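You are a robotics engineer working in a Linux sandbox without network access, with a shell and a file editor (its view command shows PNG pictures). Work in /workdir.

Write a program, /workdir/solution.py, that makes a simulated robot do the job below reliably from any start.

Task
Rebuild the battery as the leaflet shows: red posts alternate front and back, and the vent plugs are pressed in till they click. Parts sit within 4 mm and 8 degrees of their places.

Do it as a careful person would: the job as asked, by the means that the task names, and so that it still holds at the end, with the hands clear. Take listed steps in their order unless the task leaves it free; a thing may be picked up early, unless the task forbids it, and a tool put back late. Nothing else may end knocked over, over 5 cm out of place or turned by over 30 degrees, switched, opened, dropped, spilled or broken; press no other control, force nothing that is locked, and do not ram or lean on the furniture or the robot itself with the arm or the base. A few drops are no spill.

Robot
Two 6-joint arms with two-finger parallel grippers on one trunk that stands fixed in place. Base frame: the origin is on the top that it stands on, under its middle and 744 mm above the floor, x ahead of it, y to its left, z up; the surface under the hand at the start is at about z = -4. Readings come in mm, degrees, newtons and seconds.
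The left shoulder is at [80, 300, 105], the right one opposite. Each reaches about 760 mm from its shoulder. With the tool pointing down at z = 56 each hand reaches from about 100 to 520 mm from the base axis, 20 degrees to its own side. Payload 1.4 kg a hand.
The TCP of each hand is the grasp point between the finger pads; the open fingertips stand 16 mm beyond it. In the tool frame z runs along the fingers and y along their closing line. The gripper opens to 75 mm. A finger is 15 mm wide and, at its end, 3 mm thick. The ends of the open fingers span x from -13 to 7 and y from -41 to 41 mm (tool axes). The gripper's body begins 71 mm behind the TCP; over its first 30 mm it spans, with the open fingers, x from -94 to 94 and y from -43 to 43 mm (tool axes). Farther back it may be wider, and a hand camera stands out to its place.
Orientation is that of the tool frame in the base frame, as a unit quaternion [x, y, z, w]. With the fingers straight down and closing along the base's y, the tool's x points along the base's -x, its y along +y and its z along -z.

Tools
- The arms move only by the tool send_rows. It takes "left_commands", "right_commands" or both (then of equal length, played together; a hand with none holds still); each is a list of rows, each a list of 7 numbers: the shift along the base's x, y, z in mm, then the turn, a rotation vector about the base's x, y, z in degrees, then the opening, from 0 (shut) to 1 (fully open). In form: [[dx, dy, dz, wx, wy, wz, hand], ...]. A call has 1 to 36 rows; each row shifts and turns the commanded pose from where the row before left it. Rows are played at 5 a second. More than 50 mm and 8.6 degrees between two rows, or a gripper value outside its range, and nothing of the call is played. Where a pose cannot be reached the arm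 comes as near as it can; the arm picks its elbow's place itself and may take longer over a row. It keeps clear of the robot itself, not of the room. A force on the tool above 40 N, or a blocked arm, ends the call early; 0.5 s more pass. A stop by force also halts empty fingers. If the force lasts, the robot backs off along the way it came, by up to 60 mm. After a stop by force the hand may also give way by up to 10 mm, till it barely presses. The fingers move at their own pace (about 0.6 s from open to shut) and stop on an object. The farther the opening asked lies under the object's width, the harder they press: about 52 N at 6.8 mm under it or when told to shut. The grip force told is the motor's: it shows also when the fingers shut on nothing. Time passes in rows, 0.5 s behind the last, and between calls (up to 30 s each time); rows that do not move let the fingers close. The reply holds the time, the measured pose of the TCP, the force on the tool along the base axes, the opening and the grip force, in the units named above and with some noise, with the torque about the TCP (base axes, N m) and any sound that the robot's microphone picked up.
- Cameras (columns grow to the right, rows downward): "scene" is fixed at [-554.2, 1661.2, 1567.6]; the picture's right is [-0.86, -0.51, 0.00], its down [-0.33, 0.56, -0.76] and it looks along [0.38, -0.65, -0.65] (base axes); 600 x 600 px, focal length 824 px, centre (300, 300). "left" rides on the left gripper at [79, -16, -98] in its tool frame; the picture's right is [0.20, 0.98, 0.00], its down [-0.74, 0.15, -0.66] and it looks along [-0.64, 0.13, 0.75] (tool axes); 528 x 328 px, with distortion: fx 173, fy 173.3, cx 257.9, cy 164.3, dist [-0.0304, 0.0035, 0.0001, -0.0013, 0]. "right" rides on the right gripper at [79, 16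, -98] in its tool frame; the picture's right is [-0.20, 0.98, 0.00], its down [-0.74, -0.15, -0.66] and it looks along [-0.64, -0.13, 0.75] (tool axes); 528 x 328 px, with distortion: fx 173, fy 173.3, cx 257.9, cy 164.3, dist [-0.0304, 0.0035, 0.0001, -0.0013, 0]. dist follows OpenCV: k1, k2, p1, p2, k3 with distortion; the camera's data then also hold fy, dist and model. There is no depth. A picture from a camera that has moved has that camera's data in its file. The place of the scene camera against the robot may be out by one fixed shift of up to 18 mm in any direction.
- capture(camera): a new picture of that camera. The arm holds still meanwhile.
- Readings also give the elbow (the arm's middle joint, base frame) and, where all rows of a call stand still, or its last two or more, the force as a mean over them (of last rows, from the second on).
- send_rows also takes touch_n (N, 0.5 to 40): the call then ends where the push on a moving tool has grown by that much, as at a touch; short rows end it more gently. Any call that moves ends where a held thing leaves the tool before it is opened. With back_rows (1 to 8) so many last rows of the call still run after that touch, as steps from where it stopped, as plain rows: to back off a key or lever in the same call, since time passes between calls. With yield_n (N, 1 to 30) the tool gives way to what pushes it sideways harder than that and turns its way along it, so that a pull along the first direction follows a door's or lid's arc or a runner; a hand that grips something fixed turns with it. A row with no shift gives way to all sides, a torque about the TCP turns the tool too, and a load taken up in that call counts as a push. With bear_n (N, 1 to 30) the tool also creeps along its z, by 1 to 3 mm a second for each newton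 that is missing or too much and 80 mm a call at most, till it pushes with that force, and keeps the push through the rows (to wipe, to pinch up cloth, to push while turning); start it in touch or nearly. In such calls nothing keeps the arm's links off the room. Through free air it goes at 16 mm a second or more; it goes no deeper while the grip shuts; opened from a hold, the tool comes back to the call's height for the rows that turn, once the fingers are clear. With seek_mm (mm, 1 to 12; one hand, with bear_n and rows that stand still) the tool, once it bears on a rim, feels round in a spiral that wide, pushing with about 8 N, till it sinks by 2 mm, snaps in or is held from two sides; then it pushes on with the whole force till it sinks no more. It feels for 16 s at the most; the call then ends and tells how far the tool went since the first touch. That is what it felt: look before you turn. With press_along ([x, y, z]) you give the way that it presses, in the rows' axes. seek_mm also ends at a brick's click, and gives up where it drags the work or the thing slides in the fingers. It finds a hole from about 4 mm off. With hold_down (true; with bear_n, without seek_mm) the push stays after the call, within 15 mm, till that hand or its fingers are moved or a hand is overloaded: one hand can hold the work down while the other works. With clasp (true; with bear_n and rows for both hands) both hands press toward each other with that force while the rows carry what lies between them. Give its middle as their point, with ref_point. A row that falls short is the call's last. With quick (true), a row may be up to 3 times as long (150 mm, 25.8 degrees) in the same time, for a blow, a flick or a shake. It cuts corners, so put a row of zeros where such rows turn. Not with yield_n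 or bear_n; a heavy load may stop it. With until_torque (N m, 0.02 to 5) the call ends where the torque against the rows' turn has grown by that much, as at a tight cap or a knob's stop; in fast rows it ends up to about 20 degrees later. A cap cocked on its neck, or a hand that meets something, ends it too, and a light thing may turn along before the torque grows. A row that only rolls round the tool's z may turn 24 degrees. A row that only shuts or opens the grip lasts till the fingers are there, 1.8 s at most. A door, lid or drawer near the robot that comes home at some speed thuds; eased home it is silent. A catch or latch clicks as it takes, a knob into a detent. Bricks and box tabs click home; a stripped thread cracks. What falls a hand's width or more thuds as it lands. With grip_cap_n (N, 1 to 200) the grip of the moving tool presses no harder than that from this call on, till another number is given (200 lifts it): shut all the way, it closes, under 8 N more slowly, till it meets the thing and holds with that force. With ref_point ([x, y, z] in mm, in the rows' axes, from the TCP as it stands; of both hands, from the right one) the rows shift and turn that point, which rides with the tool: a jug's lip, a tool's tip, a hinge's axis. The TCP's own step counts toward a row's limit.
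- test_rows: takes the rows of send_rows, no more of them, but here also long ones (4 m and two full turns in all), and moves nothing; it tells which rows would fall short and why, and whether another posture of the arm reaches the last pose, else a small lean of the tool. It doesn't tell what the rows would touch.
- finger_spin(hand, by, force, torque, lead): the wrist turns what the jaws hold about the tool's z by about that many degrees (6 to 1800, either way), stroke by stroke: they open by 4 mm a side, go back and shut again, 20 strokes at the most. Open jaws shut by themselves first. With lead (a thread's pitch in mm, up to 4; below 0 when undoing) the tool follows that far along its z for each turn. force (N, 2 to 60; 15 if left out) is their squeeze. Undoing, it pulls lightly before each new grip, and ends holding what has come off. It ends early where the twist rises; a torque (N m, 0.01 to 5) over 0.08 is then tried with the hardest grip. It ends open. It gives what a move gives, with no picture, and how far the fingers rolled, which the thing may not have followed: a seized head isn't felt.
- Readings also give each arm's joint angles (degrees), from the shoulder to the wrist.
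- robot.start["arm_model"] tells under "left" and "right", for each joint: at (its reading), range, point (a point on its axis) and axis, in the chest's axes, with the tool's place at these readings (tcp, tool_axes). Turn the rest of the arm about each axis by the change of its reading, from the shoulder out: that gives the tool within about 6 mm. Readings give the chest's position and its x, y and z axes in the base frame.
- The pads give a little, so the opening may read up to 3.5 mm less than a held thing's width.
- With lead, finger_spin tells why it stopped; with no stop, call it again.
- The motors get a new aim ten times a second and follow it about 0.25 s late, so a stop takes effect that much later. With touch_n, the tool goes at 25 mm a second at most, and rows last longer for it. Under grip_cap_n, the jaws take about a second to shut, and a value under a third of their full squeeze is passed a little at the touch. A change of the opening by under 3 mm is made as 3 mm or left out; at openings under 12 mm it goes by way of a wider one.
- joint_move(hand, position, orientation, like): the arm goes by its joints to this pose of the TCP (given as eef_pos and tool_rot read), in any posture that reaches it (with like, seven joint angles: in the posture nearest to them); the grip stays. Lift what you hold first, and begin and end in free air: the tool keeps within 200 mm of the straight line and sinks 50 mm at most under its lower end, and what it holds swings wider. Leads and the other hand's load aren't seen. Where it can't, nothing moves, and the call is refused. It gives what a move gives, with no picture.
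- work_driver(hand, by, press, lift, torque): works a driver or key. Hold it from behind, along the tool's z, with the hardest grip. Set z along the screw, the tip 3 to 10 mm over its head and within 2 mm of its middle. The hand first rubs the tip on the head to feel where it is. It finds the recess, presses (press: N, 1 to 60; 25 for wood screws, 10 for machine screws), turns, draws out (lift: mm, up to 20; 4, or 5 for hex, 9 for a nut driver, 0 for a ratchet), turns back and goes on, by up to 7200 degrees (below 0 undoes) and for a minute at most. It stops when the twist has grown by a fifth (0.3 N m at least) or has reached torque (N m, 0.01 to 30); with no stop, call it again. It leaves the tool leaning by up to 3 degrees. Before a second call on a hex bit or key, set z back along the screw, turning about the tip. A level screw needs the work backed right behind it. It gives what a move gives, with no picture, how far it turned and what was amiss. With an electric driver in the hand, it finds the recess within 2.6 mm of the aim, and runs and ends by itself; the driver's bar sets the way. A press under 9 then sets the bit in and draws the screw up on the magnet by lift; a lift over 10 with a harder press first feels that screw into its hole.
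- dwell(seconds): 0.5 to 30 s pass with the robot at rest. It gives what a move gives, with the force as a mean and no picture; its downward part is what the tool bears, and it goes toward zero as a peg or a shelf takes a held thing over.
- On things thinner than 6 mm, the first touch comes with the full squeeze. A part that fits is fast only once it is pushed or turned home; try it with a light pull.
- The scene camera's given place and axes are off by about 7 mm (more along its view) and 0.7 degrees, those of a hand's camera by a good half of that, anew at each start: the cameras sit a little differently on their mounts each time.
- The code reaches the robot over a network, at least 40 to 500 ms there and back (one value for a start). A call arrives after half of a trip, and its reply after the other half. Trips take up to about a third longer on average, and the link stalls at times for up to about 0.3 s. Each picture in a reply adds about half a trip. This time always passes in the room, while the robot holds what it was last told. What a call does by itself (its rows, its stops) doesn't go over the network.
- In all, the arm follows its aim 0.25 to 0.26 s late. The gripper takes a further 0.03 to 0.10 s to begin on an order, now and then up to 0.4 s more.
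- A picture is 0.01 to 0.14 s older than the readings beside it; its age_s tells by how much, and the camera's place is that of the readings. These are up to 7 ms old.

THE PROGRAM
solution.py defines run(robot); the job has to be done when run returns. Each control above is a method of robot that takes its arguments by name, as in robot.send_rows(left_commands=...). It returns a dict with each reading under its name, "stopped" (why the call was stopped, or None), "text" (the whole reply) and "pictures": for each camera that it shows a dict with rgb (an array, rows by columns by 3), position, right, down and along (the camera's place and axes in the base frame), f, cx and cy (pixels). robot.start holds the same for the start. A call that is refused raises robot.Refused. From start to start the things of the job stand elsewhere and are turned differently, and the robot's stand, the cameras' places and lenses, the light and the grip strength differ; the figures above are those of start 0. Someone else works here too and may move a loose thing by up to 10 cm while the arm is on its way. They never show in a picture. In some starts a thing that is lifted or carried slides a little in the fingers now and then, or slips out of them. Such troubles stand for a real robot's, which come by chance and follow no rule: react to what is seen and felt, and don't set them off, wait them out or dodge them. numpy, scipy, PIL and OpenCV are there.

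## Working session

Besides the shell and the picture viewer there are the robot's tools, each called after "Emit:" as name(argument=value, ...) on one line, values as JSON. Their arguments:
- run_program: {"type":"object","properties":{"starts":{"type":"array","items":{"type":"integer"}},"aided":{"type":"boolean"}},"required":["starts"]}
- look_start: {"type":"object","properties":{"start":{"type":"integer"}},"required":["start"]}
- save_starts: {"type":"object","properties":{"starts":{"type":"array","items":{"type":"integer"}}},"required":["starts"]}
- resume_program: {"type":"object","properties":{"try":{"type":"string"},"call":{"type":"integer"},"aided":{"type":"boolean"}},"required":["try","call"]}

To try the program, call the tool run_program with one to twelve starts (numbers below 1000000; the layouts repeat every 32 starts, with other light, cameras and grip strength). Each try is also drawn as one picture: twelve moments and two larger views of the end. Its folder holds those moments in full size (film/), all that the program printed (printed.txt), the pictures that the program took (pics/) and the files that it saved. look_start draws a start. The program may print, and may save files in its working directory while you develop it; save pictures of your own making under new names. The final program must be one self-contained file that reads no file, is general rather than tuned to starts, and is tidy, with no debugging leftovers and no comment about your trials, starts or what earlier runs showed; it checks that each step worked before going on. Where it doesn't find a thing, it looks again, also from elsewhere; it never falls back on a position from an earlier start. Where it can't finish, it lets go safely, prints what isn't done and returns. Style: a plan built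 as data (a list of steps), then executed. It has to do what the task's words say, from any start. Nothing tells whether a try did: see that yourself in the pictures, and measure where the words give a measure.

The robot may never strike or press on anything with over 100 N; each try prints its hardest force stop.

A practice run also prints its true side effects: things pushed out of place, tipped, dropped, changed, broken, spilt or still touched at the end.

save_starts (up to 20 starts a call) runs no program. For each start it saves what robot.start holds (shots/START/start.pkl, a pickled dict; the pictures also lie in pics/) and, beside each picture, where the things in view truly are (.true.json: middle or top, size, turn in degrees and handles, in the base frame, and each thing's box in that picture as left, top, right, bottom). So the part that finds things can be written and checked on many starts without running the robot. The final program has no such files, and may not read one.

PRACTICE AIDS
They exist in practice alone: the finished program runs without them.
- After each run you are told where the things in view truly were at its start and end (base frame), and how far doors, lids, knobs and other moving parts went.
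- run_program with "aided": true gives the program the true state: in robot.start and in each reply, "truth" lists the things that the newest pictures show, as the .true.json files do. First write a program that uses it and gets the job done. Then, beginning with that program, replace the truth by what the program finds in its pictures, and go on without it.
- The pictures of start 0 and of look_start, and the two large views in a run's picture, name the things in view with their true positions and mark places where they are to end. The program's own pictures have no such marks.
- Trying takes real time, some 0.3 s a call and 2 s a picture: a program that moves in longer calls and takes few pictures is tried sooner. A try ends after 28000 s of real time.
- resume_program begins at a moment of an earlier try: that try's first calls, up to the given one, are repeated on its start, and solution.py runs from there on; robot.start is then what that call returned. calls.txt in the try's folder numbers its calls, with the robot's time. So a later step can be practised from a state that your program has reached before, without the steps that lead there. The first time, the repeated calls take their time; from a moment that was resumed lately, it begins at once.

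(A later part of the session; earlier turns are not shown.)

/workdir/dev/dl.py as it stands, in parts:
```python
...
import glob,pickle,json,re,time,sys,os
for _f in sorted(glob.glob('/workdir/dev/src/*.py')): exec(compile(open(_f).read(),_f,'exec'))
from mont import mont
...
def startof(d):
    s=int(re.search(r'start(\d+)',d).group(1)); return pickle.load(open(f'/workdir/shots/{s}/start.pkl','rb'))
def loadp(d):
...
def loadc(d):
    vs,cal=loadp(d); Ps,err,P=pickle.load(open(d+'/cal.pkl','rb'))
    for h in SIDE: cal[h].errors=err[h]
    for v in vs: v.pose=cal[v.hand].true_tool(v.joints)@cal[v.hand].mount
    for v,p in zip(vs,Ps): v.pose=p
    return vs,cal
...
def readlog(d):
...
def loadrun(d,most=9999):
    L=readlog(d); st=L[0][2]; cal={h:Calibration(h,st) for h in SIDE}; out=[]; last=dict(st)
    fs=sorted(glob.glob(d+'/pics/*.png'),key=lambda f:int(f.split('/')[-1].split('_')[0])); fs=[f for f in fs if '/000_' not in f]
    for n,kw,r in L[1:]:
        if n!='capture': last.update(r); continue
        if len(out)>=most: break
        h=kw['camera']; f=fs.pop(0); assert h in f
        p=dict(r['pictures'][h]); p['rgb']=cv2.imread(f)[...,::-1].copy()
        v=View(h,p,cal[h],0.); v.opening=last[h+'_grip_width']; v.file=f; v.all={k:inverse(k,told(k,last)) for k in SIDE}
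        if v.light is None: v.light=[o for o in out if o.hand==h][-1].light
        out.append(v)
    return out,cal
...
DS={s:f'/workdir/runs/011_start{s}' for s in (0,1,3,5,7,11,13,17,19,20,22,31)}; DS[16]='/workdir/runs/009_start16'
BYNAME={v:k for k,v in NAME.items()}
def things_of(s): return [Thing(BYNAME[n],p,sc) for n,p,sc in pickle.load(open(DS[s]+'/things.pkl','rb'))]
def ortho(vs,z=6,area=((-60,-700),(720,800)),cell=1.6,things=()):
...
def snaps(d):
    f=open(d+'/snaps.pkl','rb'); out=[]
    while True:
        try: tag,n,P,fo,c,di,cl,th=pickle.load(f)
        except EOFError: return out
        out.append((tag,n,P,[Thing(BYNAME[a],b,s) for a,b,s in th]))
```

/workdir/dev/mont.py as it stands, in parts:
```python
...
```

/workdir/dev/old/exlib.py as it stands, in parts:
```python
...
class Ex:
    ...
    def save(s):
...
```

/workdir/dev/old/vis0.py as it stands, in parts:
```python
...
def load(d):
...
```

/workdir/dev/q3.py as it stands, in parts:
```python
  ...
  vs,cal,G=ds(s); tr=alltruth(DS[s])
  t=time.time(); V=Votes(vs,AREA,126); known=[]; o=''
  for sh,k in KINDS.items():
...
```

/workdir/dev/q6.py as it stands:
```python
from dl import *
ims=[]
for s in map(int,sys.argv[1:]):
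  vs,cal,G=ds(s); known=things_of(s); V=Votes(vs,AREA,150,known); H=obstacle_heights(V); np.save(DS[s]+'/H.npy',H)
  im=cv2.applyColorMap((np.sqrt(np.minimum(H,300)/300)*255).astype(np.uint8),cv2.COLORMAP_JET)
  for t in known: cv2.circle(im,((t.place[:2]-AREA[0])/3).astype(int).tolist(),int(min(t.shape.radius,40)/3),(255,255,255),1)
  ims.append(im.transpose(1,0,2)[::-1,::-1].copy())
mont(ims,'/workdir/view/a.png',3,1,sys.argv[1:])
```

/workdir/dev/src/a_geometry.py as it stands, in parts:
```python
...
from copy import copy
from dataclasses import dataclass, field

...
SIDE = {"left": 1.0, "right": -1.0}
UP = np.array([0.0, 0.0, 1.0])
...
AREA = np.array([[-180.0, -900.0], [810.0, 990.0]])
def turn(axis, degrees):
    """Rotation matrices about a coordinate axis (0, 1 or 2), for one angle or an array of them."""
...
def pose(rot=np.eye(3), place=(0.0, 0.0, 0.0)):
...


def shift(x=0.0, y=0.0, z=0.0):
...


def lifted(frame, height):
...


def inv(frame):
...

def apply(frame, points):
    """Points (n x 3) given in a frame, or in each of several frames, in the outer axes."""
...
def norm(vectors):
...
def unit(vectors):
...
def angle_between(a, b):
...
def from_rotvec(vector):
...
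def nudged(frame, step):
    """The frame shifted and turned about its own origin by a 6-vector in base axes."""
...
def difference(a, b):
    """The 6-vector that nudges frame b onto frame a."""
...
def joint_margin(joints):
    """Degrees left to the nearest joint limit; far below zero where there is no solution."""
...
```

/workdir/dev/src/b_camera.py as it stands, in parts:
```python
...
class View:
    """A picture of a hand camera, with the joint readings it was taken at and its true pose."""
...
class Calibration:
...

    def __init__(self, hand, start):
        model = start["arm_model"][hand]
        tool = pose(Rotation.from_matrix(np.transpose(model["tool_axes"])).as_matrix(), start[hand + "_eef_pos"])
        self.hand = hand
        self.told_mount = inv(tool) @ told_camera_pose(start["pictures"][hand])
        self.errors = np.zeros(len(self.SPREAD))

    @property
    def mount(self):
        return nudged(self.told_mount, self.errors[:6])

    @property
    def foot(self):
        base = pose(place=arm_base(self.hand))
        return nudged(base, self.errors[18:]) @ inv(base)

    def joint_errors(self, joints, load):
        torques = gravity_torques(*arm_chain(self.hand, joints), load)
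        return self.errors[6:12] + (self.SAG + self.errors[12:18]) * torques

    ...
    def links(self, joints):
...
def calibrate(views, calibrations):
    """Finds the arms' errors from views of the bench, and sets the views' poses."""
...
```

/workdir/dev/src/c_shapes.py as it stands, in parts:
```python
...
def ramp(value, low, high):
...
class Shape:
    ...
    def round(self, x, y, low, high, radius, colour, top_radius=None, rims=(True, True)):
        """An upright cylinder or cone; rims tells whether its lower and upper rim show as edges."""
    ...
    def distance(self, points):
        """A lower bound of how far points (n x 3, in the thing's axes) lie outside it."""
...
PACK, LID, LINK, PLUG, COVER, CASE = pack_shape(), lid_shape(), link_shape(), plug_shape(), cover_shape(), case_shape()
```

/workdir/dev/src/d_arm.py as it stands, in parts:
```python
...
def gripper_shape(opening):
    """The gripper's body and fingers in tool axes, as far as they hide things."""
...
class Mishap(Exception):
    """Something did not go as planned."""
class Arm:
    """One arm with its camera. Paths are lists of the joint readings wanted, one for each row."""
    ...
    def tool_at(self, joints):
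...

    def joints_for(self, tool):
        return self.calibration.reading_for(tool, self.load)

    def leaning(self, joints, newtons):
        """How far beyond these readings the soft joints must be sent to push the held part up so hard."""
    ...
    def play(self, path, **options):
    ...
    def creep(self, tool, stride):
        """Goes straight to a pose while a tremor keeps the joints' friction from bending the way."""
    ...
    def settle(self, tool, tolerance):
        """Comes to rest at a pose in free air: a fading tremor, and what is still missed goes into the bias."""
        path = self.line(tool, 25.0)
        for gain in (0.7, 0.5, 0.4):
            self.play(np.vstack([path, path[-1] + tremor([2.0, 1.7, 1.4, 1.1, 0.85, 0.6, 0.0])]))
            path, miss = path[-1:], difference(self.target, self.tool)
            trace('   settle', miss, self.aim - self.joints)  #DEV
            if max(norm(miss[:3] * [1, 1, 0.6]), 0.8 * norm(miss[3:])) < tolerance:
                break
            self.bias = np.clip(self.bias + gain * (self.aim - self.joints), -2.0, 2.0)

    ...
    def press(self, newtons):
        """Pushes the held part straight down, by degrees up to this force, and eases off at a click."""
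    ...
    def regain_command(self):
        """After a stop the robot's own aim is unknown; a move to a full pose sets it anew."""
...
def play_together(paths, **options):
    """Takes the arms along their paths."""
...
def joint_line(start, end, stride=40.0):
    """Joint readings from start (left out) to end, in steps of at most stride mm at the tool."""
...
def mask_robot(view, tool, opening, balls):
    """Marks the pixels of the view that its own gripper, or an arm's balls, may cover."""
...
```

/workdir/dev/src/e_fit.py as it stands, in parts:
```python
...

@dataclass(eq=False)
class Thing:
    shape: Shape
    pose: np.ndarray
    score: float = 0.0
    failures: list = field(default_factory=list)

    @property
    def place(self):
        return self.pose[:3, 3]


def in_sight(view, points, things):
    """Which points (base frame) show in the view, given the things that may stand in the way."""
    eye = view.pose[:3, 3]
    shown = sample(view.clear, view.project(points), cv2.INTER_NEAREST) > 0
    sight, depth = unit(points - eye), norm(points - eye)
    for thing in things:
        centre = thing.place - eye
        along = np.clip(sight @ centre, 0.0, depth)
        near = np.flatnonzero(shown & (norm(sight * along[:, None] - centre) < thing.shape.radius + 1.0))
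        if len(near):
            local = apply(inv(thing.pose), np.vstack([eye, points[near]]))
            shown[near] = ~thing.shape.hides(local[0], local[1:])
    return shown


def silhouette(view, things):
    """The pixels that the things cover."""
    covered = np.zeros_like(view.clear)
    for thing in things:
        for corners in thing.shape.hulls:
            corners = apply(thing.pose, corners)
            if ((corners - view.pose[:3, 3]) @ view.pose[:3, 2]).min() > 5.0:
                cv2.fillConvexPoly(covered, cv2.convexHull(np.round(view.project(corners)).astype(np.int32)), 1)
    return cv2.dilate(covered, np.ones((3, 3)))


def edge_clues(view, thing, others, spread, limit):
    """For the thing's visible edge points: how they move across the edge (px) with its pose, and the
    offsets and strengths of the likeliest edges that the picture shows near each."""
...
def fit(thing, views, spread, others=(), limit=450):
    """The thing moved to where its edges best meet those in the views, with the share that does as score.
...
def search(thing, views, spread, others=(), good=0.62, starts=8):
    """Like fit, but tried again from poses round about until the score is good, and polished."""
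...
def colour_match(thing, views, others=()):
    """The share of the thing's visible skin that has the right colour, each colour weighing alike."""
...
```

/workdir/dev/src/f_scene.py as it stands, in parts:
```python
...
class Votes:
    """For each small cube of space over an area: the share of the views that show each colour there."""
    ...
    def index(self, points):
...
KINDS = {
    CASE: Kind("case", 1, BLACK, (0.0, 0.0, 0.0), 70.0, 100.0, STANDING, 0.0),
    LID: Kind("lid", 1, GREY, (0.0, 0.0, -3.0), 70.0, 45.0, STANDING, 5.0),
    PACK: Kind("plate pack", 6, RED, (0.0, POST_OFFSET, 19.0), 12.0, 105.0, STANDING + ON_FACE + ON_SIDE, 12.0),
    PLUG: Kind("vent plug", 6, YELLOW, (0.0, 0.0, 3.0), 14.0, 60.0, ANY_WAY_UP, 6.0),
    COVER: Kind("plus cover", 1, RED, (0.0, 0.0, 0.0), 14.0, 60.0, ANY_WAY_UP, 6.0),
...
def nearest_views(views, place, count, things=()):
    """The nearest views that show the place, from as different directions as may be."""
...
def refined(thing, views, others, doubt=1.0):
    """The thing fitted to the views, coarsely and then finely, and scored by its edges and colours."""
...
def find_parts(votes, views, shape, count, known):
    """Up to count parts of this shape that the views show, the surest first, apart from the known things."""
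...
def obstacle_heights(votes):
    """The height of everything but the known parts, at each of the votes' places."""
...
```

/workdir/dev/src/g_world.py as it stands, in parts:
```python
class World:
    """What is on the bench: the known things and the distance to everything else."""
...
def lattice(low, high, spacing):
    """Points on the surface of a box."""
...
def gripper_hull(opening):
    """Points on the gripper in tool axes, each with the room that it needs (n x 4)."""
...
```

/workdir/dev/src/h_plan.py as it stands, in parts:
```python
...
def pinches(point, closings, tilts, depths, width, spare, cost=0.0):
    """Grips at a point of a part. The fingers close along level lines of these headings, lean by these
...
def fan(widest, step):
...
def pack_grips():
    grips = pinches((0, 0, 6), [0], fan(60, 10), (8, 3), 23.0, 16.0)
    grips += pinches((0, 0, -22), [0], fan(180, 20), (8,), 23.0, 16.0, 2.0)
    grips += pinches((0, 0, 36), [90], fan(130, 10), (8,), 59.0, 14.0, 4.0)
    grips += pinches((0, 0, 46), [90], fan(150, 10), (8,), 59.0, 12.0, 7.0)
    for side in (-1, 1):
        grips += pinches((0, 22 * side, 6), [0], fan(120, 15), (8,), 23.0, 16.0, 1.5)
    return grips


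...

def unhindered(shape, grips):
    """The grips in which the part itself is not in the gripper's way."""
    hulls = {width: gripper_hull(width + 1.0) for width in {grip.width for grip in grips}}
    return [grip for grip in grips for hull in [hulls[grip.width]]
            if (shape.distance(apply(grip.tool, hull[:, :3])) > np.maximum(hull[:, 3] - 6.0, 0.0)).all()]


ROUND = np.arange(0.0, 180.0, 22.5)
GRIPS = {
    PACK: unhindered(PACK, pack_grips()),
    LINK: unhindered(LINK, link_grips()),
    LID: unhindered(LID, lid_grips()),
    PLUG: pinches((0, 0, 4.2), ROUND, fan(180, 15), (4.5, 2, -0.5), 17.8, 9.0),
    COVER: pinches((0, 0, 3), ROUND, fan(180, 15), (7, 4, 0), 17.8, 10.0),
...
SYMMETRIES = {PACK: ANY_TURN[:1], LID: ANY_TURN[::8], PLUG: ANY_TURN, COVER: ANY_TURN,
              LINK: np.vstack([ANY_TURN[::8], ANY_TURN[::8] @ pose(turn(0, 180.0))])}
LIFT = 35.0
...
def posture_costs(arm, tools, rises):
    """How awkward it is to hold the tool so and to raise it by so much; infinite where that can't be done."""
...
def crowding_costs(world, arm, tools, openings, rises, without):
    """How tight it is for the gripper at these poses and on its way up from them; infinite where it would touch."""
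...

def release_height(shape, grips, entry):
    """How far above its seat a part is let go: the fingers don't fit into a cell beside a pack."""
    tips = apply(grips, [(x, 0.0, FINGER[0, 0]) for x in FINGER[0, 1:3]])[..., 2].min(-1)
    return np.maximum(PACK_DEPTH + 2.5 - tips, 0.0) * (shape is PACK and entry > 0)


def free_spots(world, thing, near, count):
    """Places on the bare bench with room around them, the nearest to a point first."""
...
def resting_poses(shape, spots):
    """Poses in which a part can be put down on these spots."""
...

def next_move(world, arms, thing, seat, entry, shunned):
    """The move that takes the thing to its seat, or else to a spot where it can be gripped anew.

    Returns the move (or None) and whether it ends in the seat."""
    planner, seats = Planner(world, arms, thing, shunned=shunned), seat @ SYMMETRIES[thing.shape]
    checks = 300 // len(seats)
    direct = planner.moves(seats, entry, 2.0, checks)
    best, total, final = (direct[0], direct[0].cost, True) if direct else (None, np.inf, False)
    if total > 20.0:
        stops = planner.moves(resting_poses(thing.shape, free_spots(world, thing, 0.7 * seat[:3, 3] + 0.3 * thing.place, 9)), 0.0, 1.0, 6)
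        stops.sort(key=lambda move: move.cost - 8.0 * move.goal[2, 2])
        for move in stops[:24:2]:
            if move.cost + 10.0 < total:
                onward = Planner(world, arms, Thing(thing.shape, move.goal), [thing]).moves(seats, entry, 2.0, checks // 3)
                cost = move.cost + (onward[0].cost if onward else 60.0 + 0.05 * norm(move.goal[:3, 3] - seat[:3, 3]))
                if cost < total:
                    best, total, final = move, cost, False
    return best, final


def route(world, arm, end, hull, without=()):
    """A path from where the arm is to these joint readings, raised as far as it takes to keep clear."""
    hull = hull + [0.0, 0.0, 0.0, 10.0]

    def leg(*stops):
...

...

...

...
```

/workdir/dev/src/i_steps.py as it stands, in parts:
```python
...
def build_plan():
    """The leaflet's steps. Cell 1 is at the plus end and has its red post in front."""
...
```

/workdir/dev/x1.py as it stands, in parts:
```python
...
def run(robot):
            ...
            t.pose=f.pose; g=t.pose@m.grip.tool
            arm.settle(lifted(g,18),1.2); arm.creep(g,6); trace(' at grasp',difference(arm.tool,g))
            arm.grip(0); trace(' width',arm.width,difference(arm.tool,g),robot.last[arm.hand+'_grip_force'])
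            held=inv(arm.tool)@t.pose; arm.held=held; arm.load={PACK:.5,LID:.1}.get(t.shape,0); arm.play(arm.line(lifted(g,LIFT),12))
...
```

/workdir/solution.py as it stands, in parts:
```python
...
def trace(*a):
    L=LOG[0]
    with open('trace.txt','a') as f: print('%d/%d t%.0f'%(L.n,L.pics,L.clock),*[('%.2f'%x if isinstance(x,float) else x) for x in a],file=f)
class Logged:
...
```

```bash
cd /workdir/dev; cat > ed.py <<'EOF'
def sub(f,a,b,n=1):
    import glob
    f=f if '/' in f or '.' in f else glob.glob('/workdir/dev/src/'+f+'_*.py')[0]
    s=open(f).read(); assert a in s,(f,a); open(f,'w').write(s.replace(a,b,n))
def cut(f,a,b,new):
    """replace from the start of a up to (not including) b"""
    import glob
    f=f if '/' in f or '.' in f else glob.glob('/workdir/dev/src/'+f+'_*.py')[0]
    s=open(f).read(); i=s.index(a); j=s.index(b,i+1) if b else len(s); open(f,'w').write(s[:i]+new+s[j:])
EOF
python3 - <<'EOF'
from ed import *
cut('h','def unhindered','ROUND =','''def unhindered(shape, grips):
    """The grips in which the part itself is not in the gripper's way."""
    hulls = {width: gripper_hull(width + 1.0) for width in {grip.width for grip in grips}}
    return [grip for grip in grips for hull in [hulls[grip.width]]
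            if (shape.distance(apply(grip.tool, hull[:, :3])) > np.maximum(hull[:, 3] - 6.0, 0.0)).all()]


HINGE = shift(z=40.0)
HINGE_GRIPS = unhindered(PACK, pinches(HINGE[:3, 3], [90], fan(150, 10), (8,), 59.0, 14.0))
''')
cut('h','@dataclass\nclass Move','def release_height','''@dataclass
class Move:
    """One part taken from where it is to a goal, in one grip. It is carried there, or else swung up
    about its lower edge while the tool turns along with it by the share given as swing."""
    cost: float
    thing: Thing
    arm: Arm
    grip: Grip
    goal: np.ndarray
    entry: float = 0.0
    swing: float = None


def swing_path(start, grip, share):
    """The poses of a lying pack, and of the tool that holds its posts, while it is stood up."""
    rot, steps = start[:3, :3], np.linspace(0.0, 1.0, 19)
    tilt, axis = angle_between(rot[:, 2], UP), unit(np.cross(rot[:, 2], UP))
    edge = pose(place=apply(start, [(-np.sign(rot[2, 0]) * PACK.high[0], 0.0, PACK.low[2])])[0])
    drag = np.outer(ramp(steps, 0.15, 0.45), 0.15 * tilt * np.cross(UP, axis))
    packs = nudged(edge, np.hstack([drag, np.outer(steps, tilt * axis)])) @ inv(edge) @ start
    slip = pose(turn(1, -steps * tilt * (1.0 - share) * (axis @ rot[:, 1])))
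    return packs, packs @ HINGE @ slip @ inv(HINGE) @ grip.tool


class Planner:
    """Finds the moves that are open for one thing in these grips."""

    def __init__(self, world, arms, thing, grips, ignored=()):
        self.world, self.thing, self.without = world, thing, (thing, *ignored)
        grips = np.array(grips)
        tools = thing.pose @ np.array([grip.tool for grip in grips])
        self.starts = []
        for arm in arms:
            costs = posture_costs(arm, tools, LIFT) + [grip.cost for grip in grips]
            for hand, tool in thing.failures:
                steps = difference(tools, tool)
                costs += 2.0 + 8.0 * (hand == arm.hand) * ramp(-norm(steps[:, 3:]) - norm(steps[:, :3]), -50.0, -5.0)
            able = np.flatnonzero(np.isfinite(costs))
            costs[able] += crowding_costs(world, arm, tools[able], [grip.opening for grip in grips[able]], LIFT, self.without)
            able = np.flatnonzero(np.isfinite(costs))
            if len(able):
                self.starts.append((arm, grips[able], costs[able]))

    def carries(self, goals, entry, weight, checks):
        """The best move to each of these poses, best first. The part enters its goal over the last entry mm."""
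        found = []
        for arm, grips, start_costs in self.starts:
            tools = goals[:, None] @ np.array([grip.tool for grip in grips])
            short = release_height(self.thing.shape, inv(goals)[:, None] @ tools, entry)
            tools, rises = lifted(tools, short), np.maximum(entry + 14.0 - short, 25.0)
            costs = start_costs + weight * posture_costs(arm, tools, rises) + np.where(short < 42.0, 0.05 * short, np.inf)
            goal, grip = np.nonzero(np.isfinite(costs) & (np.argsort(np.argsort(costs, 1), 1) < checks))
            costs = costs[goal, grip] + crowding_costs(self.world, arm, tools[goal, grip],
                                                       [each.width + 5.0 for each in grips[grip]], rises[goal, grip], self.without)
            for k in set(goal[np.isfinite(costs)]):
                best = np.argmin(np.where(goal == k, costs, np.inf))
                found.append(Move(costs[best], self.thing, arm, grips[grip[best]], goals[k], entry))
        return sorted(found, key=lambda move: move.cost)

    def swings(self):
        """The moves that stand a lying pack up where it is."""
        found = []
        for arm, grips, start_costs in self.starts:
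            for grip, start_cost in zip(grips, start_costs):
                for share in (-0.2, 0.0, 0.2, 0.4, 0.6):
                    packs, tools = (poses[3::3] for poses in swing_path(self.thing.pose, grip, share))
                    holds = [replace(grip, tool=tool) for tool in inv(packs) @ tools]
                    cost = start_cost + posture_costs(arm, tools, 25.0).max() - 3.0 * share
                    if np.isfinite(cost) and len(unhindered(PACK, holds)) == len(holds):
                        cost += crowding_costs(self.world, arm, tools, [grip.opening] * len(tools), 25.0, self.without).max()
                        found.append(Move(cost, self.thing, arm, grip, packs[-1], swing=share))
        return [move for move in found if np.isfinite(move.cost)]


''')
cut('h','def next_move','def route','''def next_move(world, arms, things, seat, entry):
    """The move that takes one of the things to the seat, or else one after which it can be gripped anew."""
    shape = things[0].shape
    seats, planners = seat @ SYMMETRIES[shape], []
    checks, best, total = 300 // len(seats), None, np.inf
    for thing in things:
        if total > 7.0:
            planners.append(Planner(world, arms, thing, GRIPS[shape]))
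            for move in planners[-1].carries(seats, entry, 2.0, checks)[:1]:
                if move.cost < total:
                    best, total = move, move.cost
    for planner in planners:
        thing = planner.thing
        if total > 20.0 and shape is PACK and abs(thing.pose[2, 0]) > 0.5:
            for move in Planner(world, arms, thing, HINGE_GRIPS).swings():
                if move.cost + 10.0 < total:
                    best, total = move, move.cost + 10.0
        if total > 20.0:
            spots = free_spots(world, thing, 0.7 * seat[:3, 3] + 0.3 * thing.place, 9)
            stops = planner.carries(resting_poses(shape, spots), 0.0, 1.0, 6)
            for move in sorted(stops, key=lambda move: move.cost - 8.0 * move.goal[2, 2])[:24:2]:
                if move.cost + 10.0 < total:
                    onward = Planner(world, arms, Thing(shape, move.goal), GRIPS[shape], [thing]).carries(seats, entry, 2.0, checks // 3)
                    cost = move.cost + (onward[0].cost if onward else 60.0 + 0.05 * norm(move.goal[:3, 3] - seat[:3, 3]))
                    if cost < total:
                        best, total = move, cost
    return best


''')
sub('h','''    grips += pinches((0, 0, 36), [90], fan(130, 10), (8,), 59.0, 14.0, 4.0)
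    grips += pinches((0, 0, 46), [90], fan(150, 10), (8,), 59.0, 12.0, 7.0)
''','''    grips += pinches((0, 0, 36), [90], fan(70, 10), (8,), 59.0, 14.0, 14.0)
''')
sub('a','import dataclass, field','import dataclass, field, replace')
EOF
cat > src/j_bench.py <<'EOF'


# --------------------------------------------------------------------------------------------------
# Keeping track of the bench
# --------------------------------------------------------------------------------------------------

SURVEY = np.array([[yaw, -25, 95, 86, 25, -110] for yaw in np.linspace(68, -90, 8)]
                  + [[yaw, 15, 55, 84, 25, -110] for yaw in np.linspace(-68, 48, 6)]
                  + [[25, 5, 75, 86, 0, -65], [-5, 12, 70, 80, -12, -25], [-32, 0, 80, 86, 12, 15], [15, 5, 76, 86, 8, 55]]
                  + [[yaw, 15, 55, 84, -25, 110] for yaw in np.linspace(68, -48, 6)]
                  + [[yaw, -25, 95, 86, -25, 110] for yaw in np.linspace(-68, 90, 8)], float)
PARKED = np.array([0.0, 0.0, 80.0, 80.0, 0.0, 0.0])
SURE = 0.5


def swung_out(arm, joints, degrees):
    return joints + np.eye(6)[0] * degrees * SIDE[arm.hand]


def settled(thing):
    """The thing's pose with a slight tilt taken for noise; a round part's x axis is made level."""
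    rot = thing.pose[:3, :3]
    upward = rot[:, np.argmax(np.abs(rot[2]))]
    upward = upward * np.sign(upward[2])
    if angle_between(upward, UP) < 2.0 + 130.0 / thing.shape.radius:
        rot = from_rotvec(unit(np.cross(upward, UP)) * angle_between(upward, UP)) @ rot
    if thing.shape in (PLUG, COVER):
        level = unit(np.cross(UP, rot[:, 2]) + [1e-6, 0.0, 0.0])
        rot = np.column_stack([level, np.cross(rot[:, 2], level), rot[:, 2]])
    return pose(rot, thing.place)


class Bench:
    """The robot at its bench: moves the arms clear of everything and knows where the parts are."""

    def __init__(self, robot):
        self.robot, self.arms = robot, [Arm(robot, hand) for hand in SIDE]
        self.things, self.fixed, self.stations, self.world = [], [], {}, None

    @property
    def case(self):
        return self.fixed[0]

    def loose(self, shape):
        return [thing for thing in self.things if thing.shape is shape and thing not in self.fixed]

    def others(self, *things):
        return [other for other in self.things if other not in things]

    def look(self, arm):
        view = View(arm.hand, self.robot.capture(camera=arm.hand)["pictures"][arm.hand], arm.calibration, arm.load)
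        arm.light = view.light = arm.light if view.light is None else view.light
        self.mask(view, arm, [each.joints for each in self.arms])
        return view

    def mask(self, view, arm, postures):
        balls = np.vstack([each.calibration.links(joints) for each, joints in zip(self.arms, postures)])
        mask_robot(view, view.pose @ inv(arm.calibration.mount), arm.width, balls)

    def travel(self, arm, joints, carried=None):
        if joint_margin(joints) < -3.0:
            raise Mishap("out of reach")
        hull = gripper_hull(max(arm.opening, arm.width))
        if carried:
            skin = apply(arm.held, lattice(carried.shape.low, carried.shape.high, 25.0))
            hull = np.vstack([hull, np.column_stack([skin, np.full(len(skin), 3.0)])])
        arm.play(route(self.world, arm, joints, hull, [carried]))

    def park(self, but=None):
        for arm in self.arms:
            if arm is not but and norm(arm.aim - swung_out(arm, PARKED, 75.0)) > 1.0:
                self.travel(arm, swung_out(arm, PARKED, 75.0))

    def sweep(self, stations):
        """New pictures from these stations, each an arm and the number of a survey pose."""
        views = []
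        for number in sorted({number for _, number in stations}):
            paths = {arm: joint_line(arm.aim, swung_out(arm, SURVEY[number], 16.0), 42.0) for arm in self.arms}
            play_together({arm: np.vstack([path, path[-1]]) for arm, path in paths.items()})
            for arm in self.arms:
                if (arm, number) in stations:
                    self.stations[arm, number] = self.look(arm)
                    views.append(self.stations[arm, number])
        return views

    def survey(self):
        """Looks over the whole bench; the first time, that also calibrates the arms."""
        if self.world:
            self.park()
        else:
            play_together({arm: joint_line(arm.aim, swung_out(arm, PARKED, 16.0)) for arm in self.arms})
        views = self.sweep([(arm, number) for arm in self.arms for number in range(len(SURVEY))])
        if not self.world:
            calibrate(views, {arm.hand: arm.calibration for arm in self.arms})
            for (arm, number), view in self.stations.items():
                self.mask(view, arm, [swung_out(each, SURVEY[number], 16.0) for each in self.arms])
        self.take_stock(views, AREA)
        self.world = World(self.things, obstacle_heights(Votes(views, AREA, 150.0, self.things)))

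    def look_around(self, place):
        """Looks anew at the surroundings of a place."""
        self.park()
        telling = nearest_views(self.stations.values(), place * [1, 1, 0] + 40.0 * UP, 14)
        views = self.sweep([station for station, view in self.stations.items() if view in telling])
        self.take_stock(views, np.clip(place[:2] + [[-180.0], [180.0]], *AREA))

    def take_stock(self, views, area):
        """Forgets the parts in the area that the views don't bear out, and searches it for missing ones."""
        for thing in self.others(*self.fixed):
            if (thing.place[:2] > area[0] + 30.0).all() and (thing.place[:2] < area[1] - 30.0).all():
                others = self.others(thing)
                seen = refined(thing, nearest_views(views, thing.place, 8, others), others, 0.6)
                trace('  recheck', NAME[thing.shape], thing.place, seen.score)  #DEV
                if seen.score < SURE:
                    self.things.remove(thing)
                else:
                    thing.pose = settled(seen)
        for shapes in ((CASE, LID, PACK), (PLUG, COVER, LINK)):
            trusted = [thing.shape for thing in self.things if len(thing.failures) < 3 or thing in self.fixed]
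            missing = {shape: KINDS[shape].count - trusted.count(shape) for shape in shapes}
            if max(missing.values()) > 0:
                self.add_parts(Votes(views, area, 132.0, self.things), views, missing)
        self.fixed = self.fixed or self.loose(CASE)

    def add_parts(self, votes, views, missing):
        for shape, count in missing.items():
            for thing in find_parts(votes, views, shape, count, self.things)[:count] if count > 0 else ():
                trace('  found', NAME[shape], thing.place, angle_between(thing.pose[:3, 2], UP), thing.score, miss(thing))  #DEV
                if thing.score > SURE or shape is CASE:
                    self.things.append(Thing(shape, settled(thing), thing.score))
EOF
cat > src/k_job.py <<'EOF'


# --------------------------------------------------------------------------------------------------
# Handling the parts
# --------------------------------------------------------------------------------------------------

MASSES = {PACK: 0.5, LID: 0.1}
TAPS = np.array([(0, 0), (0, 1), (0, -1), (1, 0), (-1, 0)], float)


def inspect(bench, arm, thing, spread):
    """The thing as a close look shows it, with a low score if it isn't there."""
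    view, others = bench.look(arm), bench.others(thing)
    seen = search(thing, [view], spread, others, starts=4)
    seen.score *= min(1.0, 0.3 + colour_match(seen, [view], others))
    trace(' look', seen.score, difference(seen.pose, thing.pose), miss(seen)); snap('look', view, [seen])  #DEV
    return seen


def approach(bench, move):
    """Goes over the part and corrects its pose; tells whether the move still suits it."""
    arm, thing = move.arm, move.thing
    bench.park(but=arm)
    arm.opening, arm.bias = move.grip.opening, np.zeros(6)
    bench.travel(arm, arm.joints_for(lifted(thing.pose @ move.grip.tool, LIFT)))
    lean = 1.0 + 40.0 / thing.shape.radius
    seen = inspect(bench, arm, thing, [3.0, 3.0, 0.8, lean, lean, 4.0])
    if seen.score < SURE:
        raise Mishap("it is not where it was")
    moved = norm(apply(settled(seen), thing.shape.skin[:, :3]) - apply(thing.pose, thing.shape.skin[:, :3])).max()
    thing.pose = settled(seen)
    return moved < 6.0


def grasp(move, newtons=200.0):
    arm, tool = move.arm, move.thing.pose @ move.grip.tool
    arm.settle(lifted(tool, 20.0), 1.5)
    if norm(arm.miss[:3]) > 5.0:
        raise Mishap("the hand is held up above it")
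    arm.creep(tool, 6.0)
    trace(' at grasp', -arm.miss)  #DEV
    if 1.5 < norm(arm.miss[:3]) < 7.0:
        arm.bias += 0.7 * (arm.aim - arm.joints)
        arm.creep(tool, 6.0)
        trace(' at grasp', -arm.miss)  #DEV
    if norm(arm.miss[:3]) > 4.5:
        raise Mishap("the fingers don't get round it")
    arm.grip(0.0, newtons)
    trace(' width', arm.width, -arm.miss, arm.robot.last[arm.hand + '_grip_force'])  #DEV
    if not -4.0 < arm.width - move.grip.width < 2.5:
        raise Mishap("the fingers did not close on it")
    arm.held = inv(arm.tool) @ move.thing.pose


def let_go(arm, spare, rise):
    arm.load = 0.0
    arm.grip(arm.width + spare)
    arm.bias = np.zeros(6)
    arm.play(arm.line(lifted(arm.target, rise), 12.0))


def stand_up(bench, move):
    """Swings a lying pack up by its posts, which turn between the lightly closed fingers."""
    arm, thing = move.arm, move.thing
    grasp(move, SWING_GRIP)
    packs, tools = swing_path(thing.pose, move.grip, move.swing)
    path, arm.held = arm.joints_for(tools), np.eye(4)
    borne = 2.3 * (1.0 - ramp(packs[:, 2, 2], 0.6, 0.95))
    arm.play(path + arm.leaning(path, borne[:, None]))
    trace(' swung', arm.width, -arm.miss)  #DEV
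    thing.pose = packs[-1]
    inspect(bench, arm, thing, [5.0, 5.0, 2.0, 6.0, 6.0, 4.0])  #DEV
    let_go(arm, 14.0, LIFT)


def measure_held(bench, arm, thing, doubt):
    """Takes a picture and corrects how the part sits in the fingers; returns the picture."""
    view = bench.look(arm)
    tool, unmasked = arm.tool_at(view.joints), copy(view)
    unmasked.clear = np.ones_like(view.clear)
    spread = np.kron(np.eye(2), tool[:3, :3]) @ np.diag([1.5, 1.5, 1.5, 1.5, 2.5, 2.0])
    for scale in (doubt, 3.0):
        seen = search(Thing(thing.shape, tool @ arm.held), [unmasked], scale * spread, [Thing(gripper_shape(arm.width), tool)])
        trace(' held', seen.score, difference(inv(tool) @ seen.pose, arm.held), miss(seen)); snap('held', unmasked, [seen])  #DEV
        if seen.score > 0.47:
            arm.held, thing.pose = inv(tool) @ seen.pose, seen.pose
            return view
    raise Mishap("it doesn't sit right in the fingers")


def sighted_goal(bench, view, move):
    """The move's goal, corrected by where this view shows the battery."""
    if not move.entry:
        return move.goal
    base = [thing for thing in bench.fixed if thing.shape in (CASE, LID)][-1]
    seen = fit(base, [view], [2.5, 2.5, 1.5, 0.7, 0.7, 1.0], bench.others(base))
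    trace(' base', seen.score, difference(seen.pose, base.pose))  #DEV
    return pose(place=(seen.pose @ inv(base.pose) @ move.goal)[:3, 3]) @ pose(turn(2, difference(seen.pose, base.pose)[5]) @ move.goal[:3, :3])


def lower(bench, move):
    """Lowers the held part into its goal, aiming anew where it catches; returns the goal as it was seen."""
    arm, thing, entry = move.arm, move.thing, move.entry
    bench.travel(arm, arm.joints_for(lifted(move.goal @ inv(arm.held), entry + 16.0)), thing)
    goal = sighted_goal(bench, measure_held(bench, arm, thing, 1.0), move)
    for tap in TAPS:
        arm.settle(lifted(goal @ inv(arm.held), entry + 9.0), 2.0)
        goal = sighted_goal(bench, measure_held(bench, arm, thing, 0.6), move)
        tool = shift(*(tap * (1.3 + 0.015 * entry))) @ goal @ inv(arm.held)
        short = release_height(thing.shape, inv(arm.held), entry)
        arm.settle(lifted(tool, entry + 6.0), 0.8 if entry else 2.0)
        for height in sorted({max(entry - 10.0, short - 1.0), short - 1.0}, reverse=True):
            arm.creep(lifted(tool, height), 3.0 if height > entry - 30.0 else 8.0)
            trace(' lowered', tap, height, difference(arm.tool @ arm.held, arm.target @ arm.held))  #DEV
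            if (arm.tool @ arm.held - arm.target @ arm.held)[2, 3] > BLOCKED.get(thing.shape, 4.5):
                break
        else:
            return goal
    raise Mishap("it doesn't go in")


def carry(bench, move, clicks):
    arm, thing, origin = move.arm, move.thing, move.thing.pose
    grasp(move)
    arm.load, arm.clicked = MASSES.get(thing.shape, 0.0), False
    arm.play(arm.line(lifted(arm.target, LIFT), 12.0))
    try:
        goal = lower(bench, move)
    except Mishap:
        if arm.width > 0.6 * move.grip.width:
            put_back(bench, arm, thing, origin)
        raise
    if move.entry and (clicks or thing.shape is COVER):
        arm.press(30.0)
    thing.pose = move.goal
    let_go(arm, 6.0, max(LIFT, move.entry - 30.0))
    if move.entry:
        view, others = bench.look(arm), bench.others(thing)
        goal = sighted_goal(bench, view, move)
        seen = search(Thing(thing.shape, goal), [view], [1.2, 1.2, 3.0, 2.0, 2.0, 2.0], others, starts=4)
        trace(' after', seen.score, difference(seen.pose, goal), miss(thing), arm.clicked); snap('after', view, [seen])  #DEV
        if seen.score < SURE:
            raise Mishap("it is not where it was put")
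        thing.pose = move.goal @ inv(goal) @ seen.pose


def put_back(bench, arm, thing, origin):
    arm.play(arm.line(lifted(arm.target, 20.0), 12.0))
    arm.regain_command()
    bench.travel(arm, arm.joints_for(lifted(origin @ inv(arm.held), 25.0)), thing)
    arm.settle(lifted(origin @ inv(arm.held), 10.0), 2.0)
    arm.creep(origin @ inv(arm.held), 3.0)
    thing.pose = origin


def recover(bench, arm):
    """Lets go, withdraws the hand and looks at what is around it now."""
    place = arm.tool[:3, 3]
    let_go(arm, 8.0 if 5.0 < arm.width and arm.opening == 0.0 else 0.0, LIFT)
    arm.regain_command()
    bench.look_around(place)


def in_seat(thing, seat):
    steps = difference(thing.pose, seat @ SYMMETRIES[thing.shape])
    turned = norm(steps[:, 3:5]) + np.abs(steps[:, 5]) * (thing.shape not in (PLUG, COVER))
    return norm(steps[0, :3]) < 3.0 and turned.min() < 7.0


def fit_part(bench, step):
    """Carries out one step of the plan; tells whether the part is in its seat in the end."""
    seat, surveys = bench.case.pose @ step.seat, 0
    for _ in range(ATTEMPTS):
        parts = sorted(bench.loose(step.shape), key=lambda thing: (len(thing.failures), norm(thing.place - seat[:3, 3])))
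        move = parts and next_move(bench.world, bench.arms, parts, seat, step.entry)
        if not move:
            surveys += 1
            if surveys > SURVEYS:
                return False
            bench.survey()
            continue
        thing, tool = move.thing, move.thing.pose @ move.grip.tool
        trace('==', step.name, move.arm.hand, thing.place, 'w%d' % move.grip.width, 'tilt %d>%d' % (angle_between(tool[:3, 2], -UP), angle_between((move.goal @ move.grip.tool)[:3, 2], -UP)), move.cost, 'SEAT' if move.entry else 'relay' if move.swing is None else 'swing%.1f' % move.swing)  #DEV
        try:
            if not approach(bench, move):
                continue
            if move.swing is None:
                carry(bench, move, step.clicks)
            else:
                stand_up(bench, move)
        except Mishap as mishap:
            print(f"{step.name}: {mishap}; looking again")
            trace('MISHAP', mishap)  #DEV
            thing.failures.append((move.arm.hand, tool))
            recover(bench, move.arm)
        for thing in bench.loose(step.shape):
            if in_seat(thing, seat) and (move.arm.clicked or not step.clicks):
                thing.pose = seat
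                bench.fixed.append(thing)
                return True
    return False


ATTEMPTS, SURVEYS, SWING_GRIP, BLOCKED = 14, 2, 10.0, {PLUG: 7.0}


def run(robot):
    bench, plan = Bench(robot), build_plan()
    bench.survey()
    while plan and fit_part(bench, plan[0]):
        plan.pop(0)
    bench.park()
    print("Not done: " + ", ".join(step.name for step in plan) if plan else "The battery is rebuilt.")
EOF
python3 - <<'EOF'
from ed import *
sub('d','''    def joints_for(self''','''    @property
    def miss(self):
        return difference(self.target, self.tool)

    def joints_for(self''')
sub('d','path[-1:], difference(self.target, self.tool)','path[-1:], self.miss')
EOF
cat > harness.py <<'EOF'


import pickle, time, os, sys, re, traceback, resource
np.set_printoptions(precision=1, suppress=True, linewidth=220, floatmode='fixed')
NAME={PACK:'pack',LID:'lid',LINK:'link',PLUG:'plug',COVER:'cover',CASE:'case'}; BYNAME={v:k for k,v in NAME.items()}
LOG=[None]; GT=[None]; PAIRS=[]
def trace(*a):
    L=LOG[0]
    with open('trace.txt','a') as f: print('%d/%d t%.0f'%(L.n,L.pics,L.clock),*[('%.2f'%x if isinstance(x,float) else x) for x in a],file=f)
def miss(t):
    """truth minus belief"""
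    G=np.eye(4) if GT[0] is None else GT[0]
    c=[(norm(d),d,x) for x in LOG[0].truth if NAME[t.shape] in x['name'] and 'blue' not in x['name'] for d in [apply(inv(G),[x['centre']])[0]-t.place]]
    if not c: return ''
    _,d,x=min(c,key=lambda e:e[0]); return 'T%s t%d/%d'%(d,x['tilt'],angle_between(t.pose[:3,2],UP)) if _<60 else ''
class Logged:
    def __init__(s, robot):
        s.r=robot; s.start=robot.start; s.Refused=robot.Refused; s.f=open('log.pkl','wb'); s.n=0; s.pics=0; s.put('start',{},robot.start); s.clock=0; LOG[0]=s; s.truth=[]
    def put(s,name,kw,r):
        r=dict(r); r['pictures']={c:{k:v for k,v in p.items() if k!='rgb'} for c,p in r.get('pictures',{}).items()}
        pickle.dump((name,kw,r),s.f); s.f.flush()
    def __getattr__(s,name):
        def call(**kw):
            if os.path.exists('STOP') or os.path.exists('/workdir/STOP'): raise KeyboardInterrupt
            r=getattr(s.r,name)(**kw); s.n+=1; s.pics+=name=='capture'; s.put(name,kw,r); s.clock=r.get('clock',s.clock); s.truth=r.get('truth') or s.truth
            if name!='capture': s.last=r
            for line in r.get('text','').splitlines():
                if any(w in line.lower() for w in ('sound','heard','click','thud','short','microph')): trace('TEXT',line[:160])
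            return r
        return call
def snap(tag,view,things):
    L=LOG[0]
    with open('snaps.pkl','ab') as f: pickle.dump((tag,L.pics,view.pose,view.focal,view.centre,view.distortion,np.packbits(view.clear),[(NAME[t.shape],t.pose,t.score) for t in things]),f)
def dump(bench):
    with open('state.pkl','ab') as f: pickle.dump((LOG[0].n,LOG[0].pics,{a.hand:a.calibration.errors for a in bench.arms},[(NAME[t.shape],t.pose,t.score,t.failures,t in bench.fixed) for t in bench.things]),f)
    np.save('H.npy',bench.world.heights.astype(np.float16))
def cached(bench):
    s=int(re.search(r'start(\d+)',os.getcwd()).group(1)); d='/workdir/runs/%s_start%d'%('009' if s==16 else '011',s)
    Ps,err,GT[0]=pickle.load(open(d+'/cal.pkl','rb'))
    for a in bench.arms: a.calibration.errors=err[a.hand]
    th=[Thing(BYNAME[n],p,sc) for n,p,sc in pickle.load(open(d+'/things.pkl','rb')) if sc>.5 or n=='case']
    for t in th: t.pose=settled(t)
    bench.things+=th; bench.fixed=th[:1]; bench.world=World(bench.things,np.load(d+'/H.npy'))
    for k,P in enumerate(Ps):
        a=bench.arms[k%2]; v=View(a.hand,bench.robot.start['pictures'][a.hand],a.calibration,0.); v.pose=P; bench.mask(v,a,[b.joints for b in bench.arms]); bench.stations[a,k//2]=v
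    play_together({a:joint_line(a.aim,swung_out(a,PARKED,16.)) for a in bench.arms}); return s
EOF
cat >> dl.py <<'EOF'
def trace(*a): pass
def snap(*a): pass
def miss(t): return ''
EOF
sed -i 's/V=Votes(vs,AREA,126/V=Votes(vs,AREA,132/g' q3.py
(python3 q3.py 0 1 3 5 7 11 13 && python3 q6.py 0 1 3 5 7 11 13) > o1 2>&1 & (python3 q3.py 16 17 19 20 22 31 && python3 q6.py 16 17 19 20 22 31) > o2 2>&1; wait; cat o1 o2
```

```text
== 0 30s 
  link *0.67/0.74 t7/0 *0.67/0.74 *0.66/0.74 *0.66/0.64 *0.66/0.74 || 
== 1 36s 
  link *0.80/0.73 *0.80/0.71 t13/14 *0.78/0.74 *0.77/0.70 *0.76/0.72 || 0.36/0.55
== 3 28s 
  case 0.49/0.23 || 
  link *0.74/0.74 *0.69/0.75 *0.66/0.68 *0.64/0.75 *0.63/0.63 t7/0 || 0.32/0.55
== 5 30s 
  link *0.77/0.67 *0.76/0.76 *0.75/0.70 *0.70/0.68 t5/11 *0.69/0.74 || 0.34/0.53 0.34/0.56
== 7 35s 
  case 0.52/0.19 || 
  link *0.68/0.71 *0.67/0.72 *0.67/0.75 *0.67/0.69 *0.63/0.68 t10/0 || 0.36/0.55 0.34/0.51
== 11 34s 
  link *0.80/0.73 *0.78/0.74 *0.78/0.74 *0.77/0.64 *0.76/0.69 || 0.43/0.53
== 13 34s 
  link *0.77/0.77 *0.74/0.59 t12/13 *0.71/0.74 *0.69/0.65 t10/0 *0.66/0.66 t10/14 || 0.31/0.54 0.31/0.53
== 16 34s 
  link *0.77/0.70 *0.77/0.71 *0.77/0.72 *0.75/0.69 *0.75/0.75 || 0.32/0.56
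== 17 28s 
  case 0.55/0.29 || 
  link *0.67/0.69 *0.67/0.71 t7/0 *0.67/0.76 *0.66/0.71 0.32/0.55 || 
== 19 31s 
  link *0.79/0.74 *0.77/0.70 *0.73/0.59 *0.72/0.74 0.34/0.53 || 
== 20 32s 
  link *0.73/0.73 t6/0 *0.70/0.74 *0.68/0.73 *0.66/0.72 *0.61/0.64 t90/90 || 0.36/0.55
== 22 32s 
  link *0.82/0.72 *0.80/0.77 *0.80/0.68 *0.79/0.74 *0.77/0.71 || *0.61/0.61 d9 t87/0 0.33/0.50
== 31 31s 
  case 0.53/0.31 || 
  plate pack *0.64/0.45 *0.62/0.35 *0.62/0.46 *0.61/0.43 *0.61/0.41 *0.56/0.48 t70/72 || 0.39/0.30 0.38/0.35
  link *0.69/0.70 *0.65/0.72 *0.64/0.73 *0.63/0.68 *0.63/0.72 || 
```

```bash
cd /workdir/dev; cat > q7.py <<'EOF'
from dl import *
class FR:
    def __init__(s,d): s.start=readlog(d)[0][2]
for s in map(int,sys.argv[1:]):
  Ps,err,G=pickle.load(open(DS[s]+'/cal.pkl','rb')); r=FR(DS[s]); arms=[Arm(r,h) for h in SIDE]
  for a in arms: a.calibration.errors=err[a.hand]
  th=[t for t in things_of(s) if t.score>.45]; t0=time.time(); W=World(th,np.load(DS[s]+'/H.npy')); case=th[0]; loose=th[1:]; o='== %d'%s
  for t in loose: t.pose=settled(t)
  for st in build_plan():
    seat=case.pose@st.seat; t0=time.time(); o+=' '
    for k in range(5):
        c=sorted([t for t in loose if t.shape is st.shape],key=lambda t:norm(t.place-case.place))
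        if not c: o+='none'; break
        m=next_move(W,arms,c,seat,st.entry)
        if m is None: t=c[0]; o+='FAIL%s(%d)%s'%(NAME[t.shape],angle_between(t.pose[:3,2],UP),t.place.round()); t.pose=seat; loose.remove(t); break
        t=m.thing
        if m.cost>12 or not m.entry or k: o+='%s(%d)%s%d:%d>%d/%.0f'%(NAME[t.shape][:2],angle_between(t.pose[:3,2],UP),m.arm.hand[0],m.grip.width,angle_between((t.pose@m.grip.tool)[:3,2],-UP),angle_between((m.goal@m.grip.tool)[:3,2],-UP),m.cost)
        else: o+='.'
        t.pose=m.goal
        if m.entry: loose.remove(t); break
        t.pose=settled(t); o+='+' if m.swing is None else 'S%.1f+'%m.swing
    if time.time()-t0>4: o+='[%.0fs]'%(time.time()-t0)
  print(o,flush=True)
EOF
python3 q7.py 0 1 3 5 7 11 13 > o1 2>&1 & python3 q7.py 16 17 19 20 22 31 > o2 2>&1; wait; cat o1 o2
```

```text
== 0 . . . . . pa(0)l23:45>44/15 li(6)r46:6>0/1+li(0)r46:0>0/1+li(0)r46:0>0/1+li(0)r46:0>0/1+li(0)r46:0>0/1+ . . . . li(0)l45:15>14/3+li(0)l45:0>0/3 . . . . . pl(180)r17:0>0/3+pl(180)l17:0>0/2+pl(180)l17:0>0/2+pl(180)l17:0>0/2+pl(180)l17:0>0/2+[7s] .
== 1 . . . . pa(0)l23:0>0/1+pa(0)l23:10>9/4 FAILpack(74)[562. 645.  27.] . . . . li(0)r45:30>29/7+li(0)l45:0>0/4 li(12)r45:12>0/3+li(0)l45:14>14/6 . . . . . . .
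== 3 . . . . . pa(91)l59:15>79/4S0.0+pa(0)l23:0>0/1+pa(0)l23:10>10/5 . . . . . . . . . . . . .
== 5 . . . . pa(0)l59:19>19/18 pa(89)l59:30>119/4S0.0+pa(0)l23:10>10/5 . . . . . li(0)r45:45>45/19 . . . . . pl(90)l17:45>45/12 co(89)r17:30>60/18
== 7 . . . . . FAILpack(80)[477. -47.  21.] . . . . . FAILlink(0)[ 125. -250.    5.] . . . . . pl(151)r17:28>0/4+pl(180)r17:0>0/2+pl(180)r17:0>0/2+pl(180)r17:0>0/2+pl(180)r17:0>0/2+[6s] .
== 11 . . . . FAILpack(0)[692. 445.  55.] FAILpack(71)[565. 625.  28.] li(6)r46:6>0/1+li(0)l46:14>14/3 . . . . li(0)r16:14>14/4+li(0)l45:14>14/5 . . . . . . .
== 13 . . . . pa(0)l59:59>59/26+pa(0)l23:10>9/4 FAILpack(90)[492. 365.  12.] . . . . li(11)l16:19>29/7+li(0)l16:0>0/5 FAILlink(0)[441. 290.   7.] . . . . . . .
== 16 . . . . pa(0)r23:45>45/15 pa(0)l23:0>0/1+pa(0)r23:10>10/4 . . . . . FAILlink(0)[ 137. -349.    6.] . . . . . . .
== 17 . . . pa(0)l23:29>29/5+pa(0)l23:10>9/4 . FAILpack(0)[549. 768.  54.] . . . . . none . . . . . . .
== 19 . . pa(0)l23:0>0/1+pa(0)l23:10>9/4 . pa(0)l23:59>59/12+pa(0)l23:10>10/1+pa(0)l23:10>9/4 FAILpack(80)[460. 748.  23.] . . . . FAILlink(0)[120. 236.   5.] none . . . . . . .
== 20 . . . . pa(0)l23:40>40/8+pa(0)l23:10>9/4 pa(0)l23:40>40/7+pa(0)l23:10>9/4 . . . . . li(90)r45:0>0/2+li(90)r45:0>0/1+li(90)r45:0>0/1+li(90)r45:0>0/1+li(90)r45:0>0/1+ . . . . . . .
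== 22 . . . pa(0)l23:0>0/1+pa(0)r23:10>10/5 FAILpack(90)[348.   7.  13.] FAILpack(0)[596. 148.  55.] . . . . . FAILlink(0)[  52. -171.    5.] . . . . . pl(179)r17:14>15/4+pl(180)r17:0>0/2+pl(180)r17:0>0/2+pl(180)r17:0>0/2+pl(180)r17:0>0/2+[6s] .
== 31 . . . . . FAILpack(69)[358. 614.  28.] . . . . . . . . . . . FAILplug(88)[348.  63.  10.] .
```

```bash
cd /workdir/dev; cat > x2.py <<'EOF'
def run(robot):
    robot=Logged(robot); bench=Bench(robot); s=cached(bench); plan=build_plan()
    try:
        if s in (3,5):
            loose=bench.loose; t=[t for t in bench.loose(PACK) if t.pose[2,2]<.5]; rest=[x for x in bench.loose(PACK) if x not in t]
            bench.loose=lambda sh: [x for x in loose(sh) if x not in rest]
            globals()['ATTEMPTS']=4; trace('RESULT',fit_part(bench,plan[0]))
        globals()['ATTEMPTS']=3
        for st in plan[6:7]+plan[12:]: trace('RESULT',fit_part(bench,st))
        bench.park()
    except BaseException: trace(traceback.format_exc())
EOF
cat src/*.py harness.py x2.py > ../solution.py; python3 -c "import ast;ast.parse(open('/workdir/solution.py').read())"; python3 -m pyflakes ../solution.py 2>&1 | head
```

```text
python3.13: No module named pyflakes
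```

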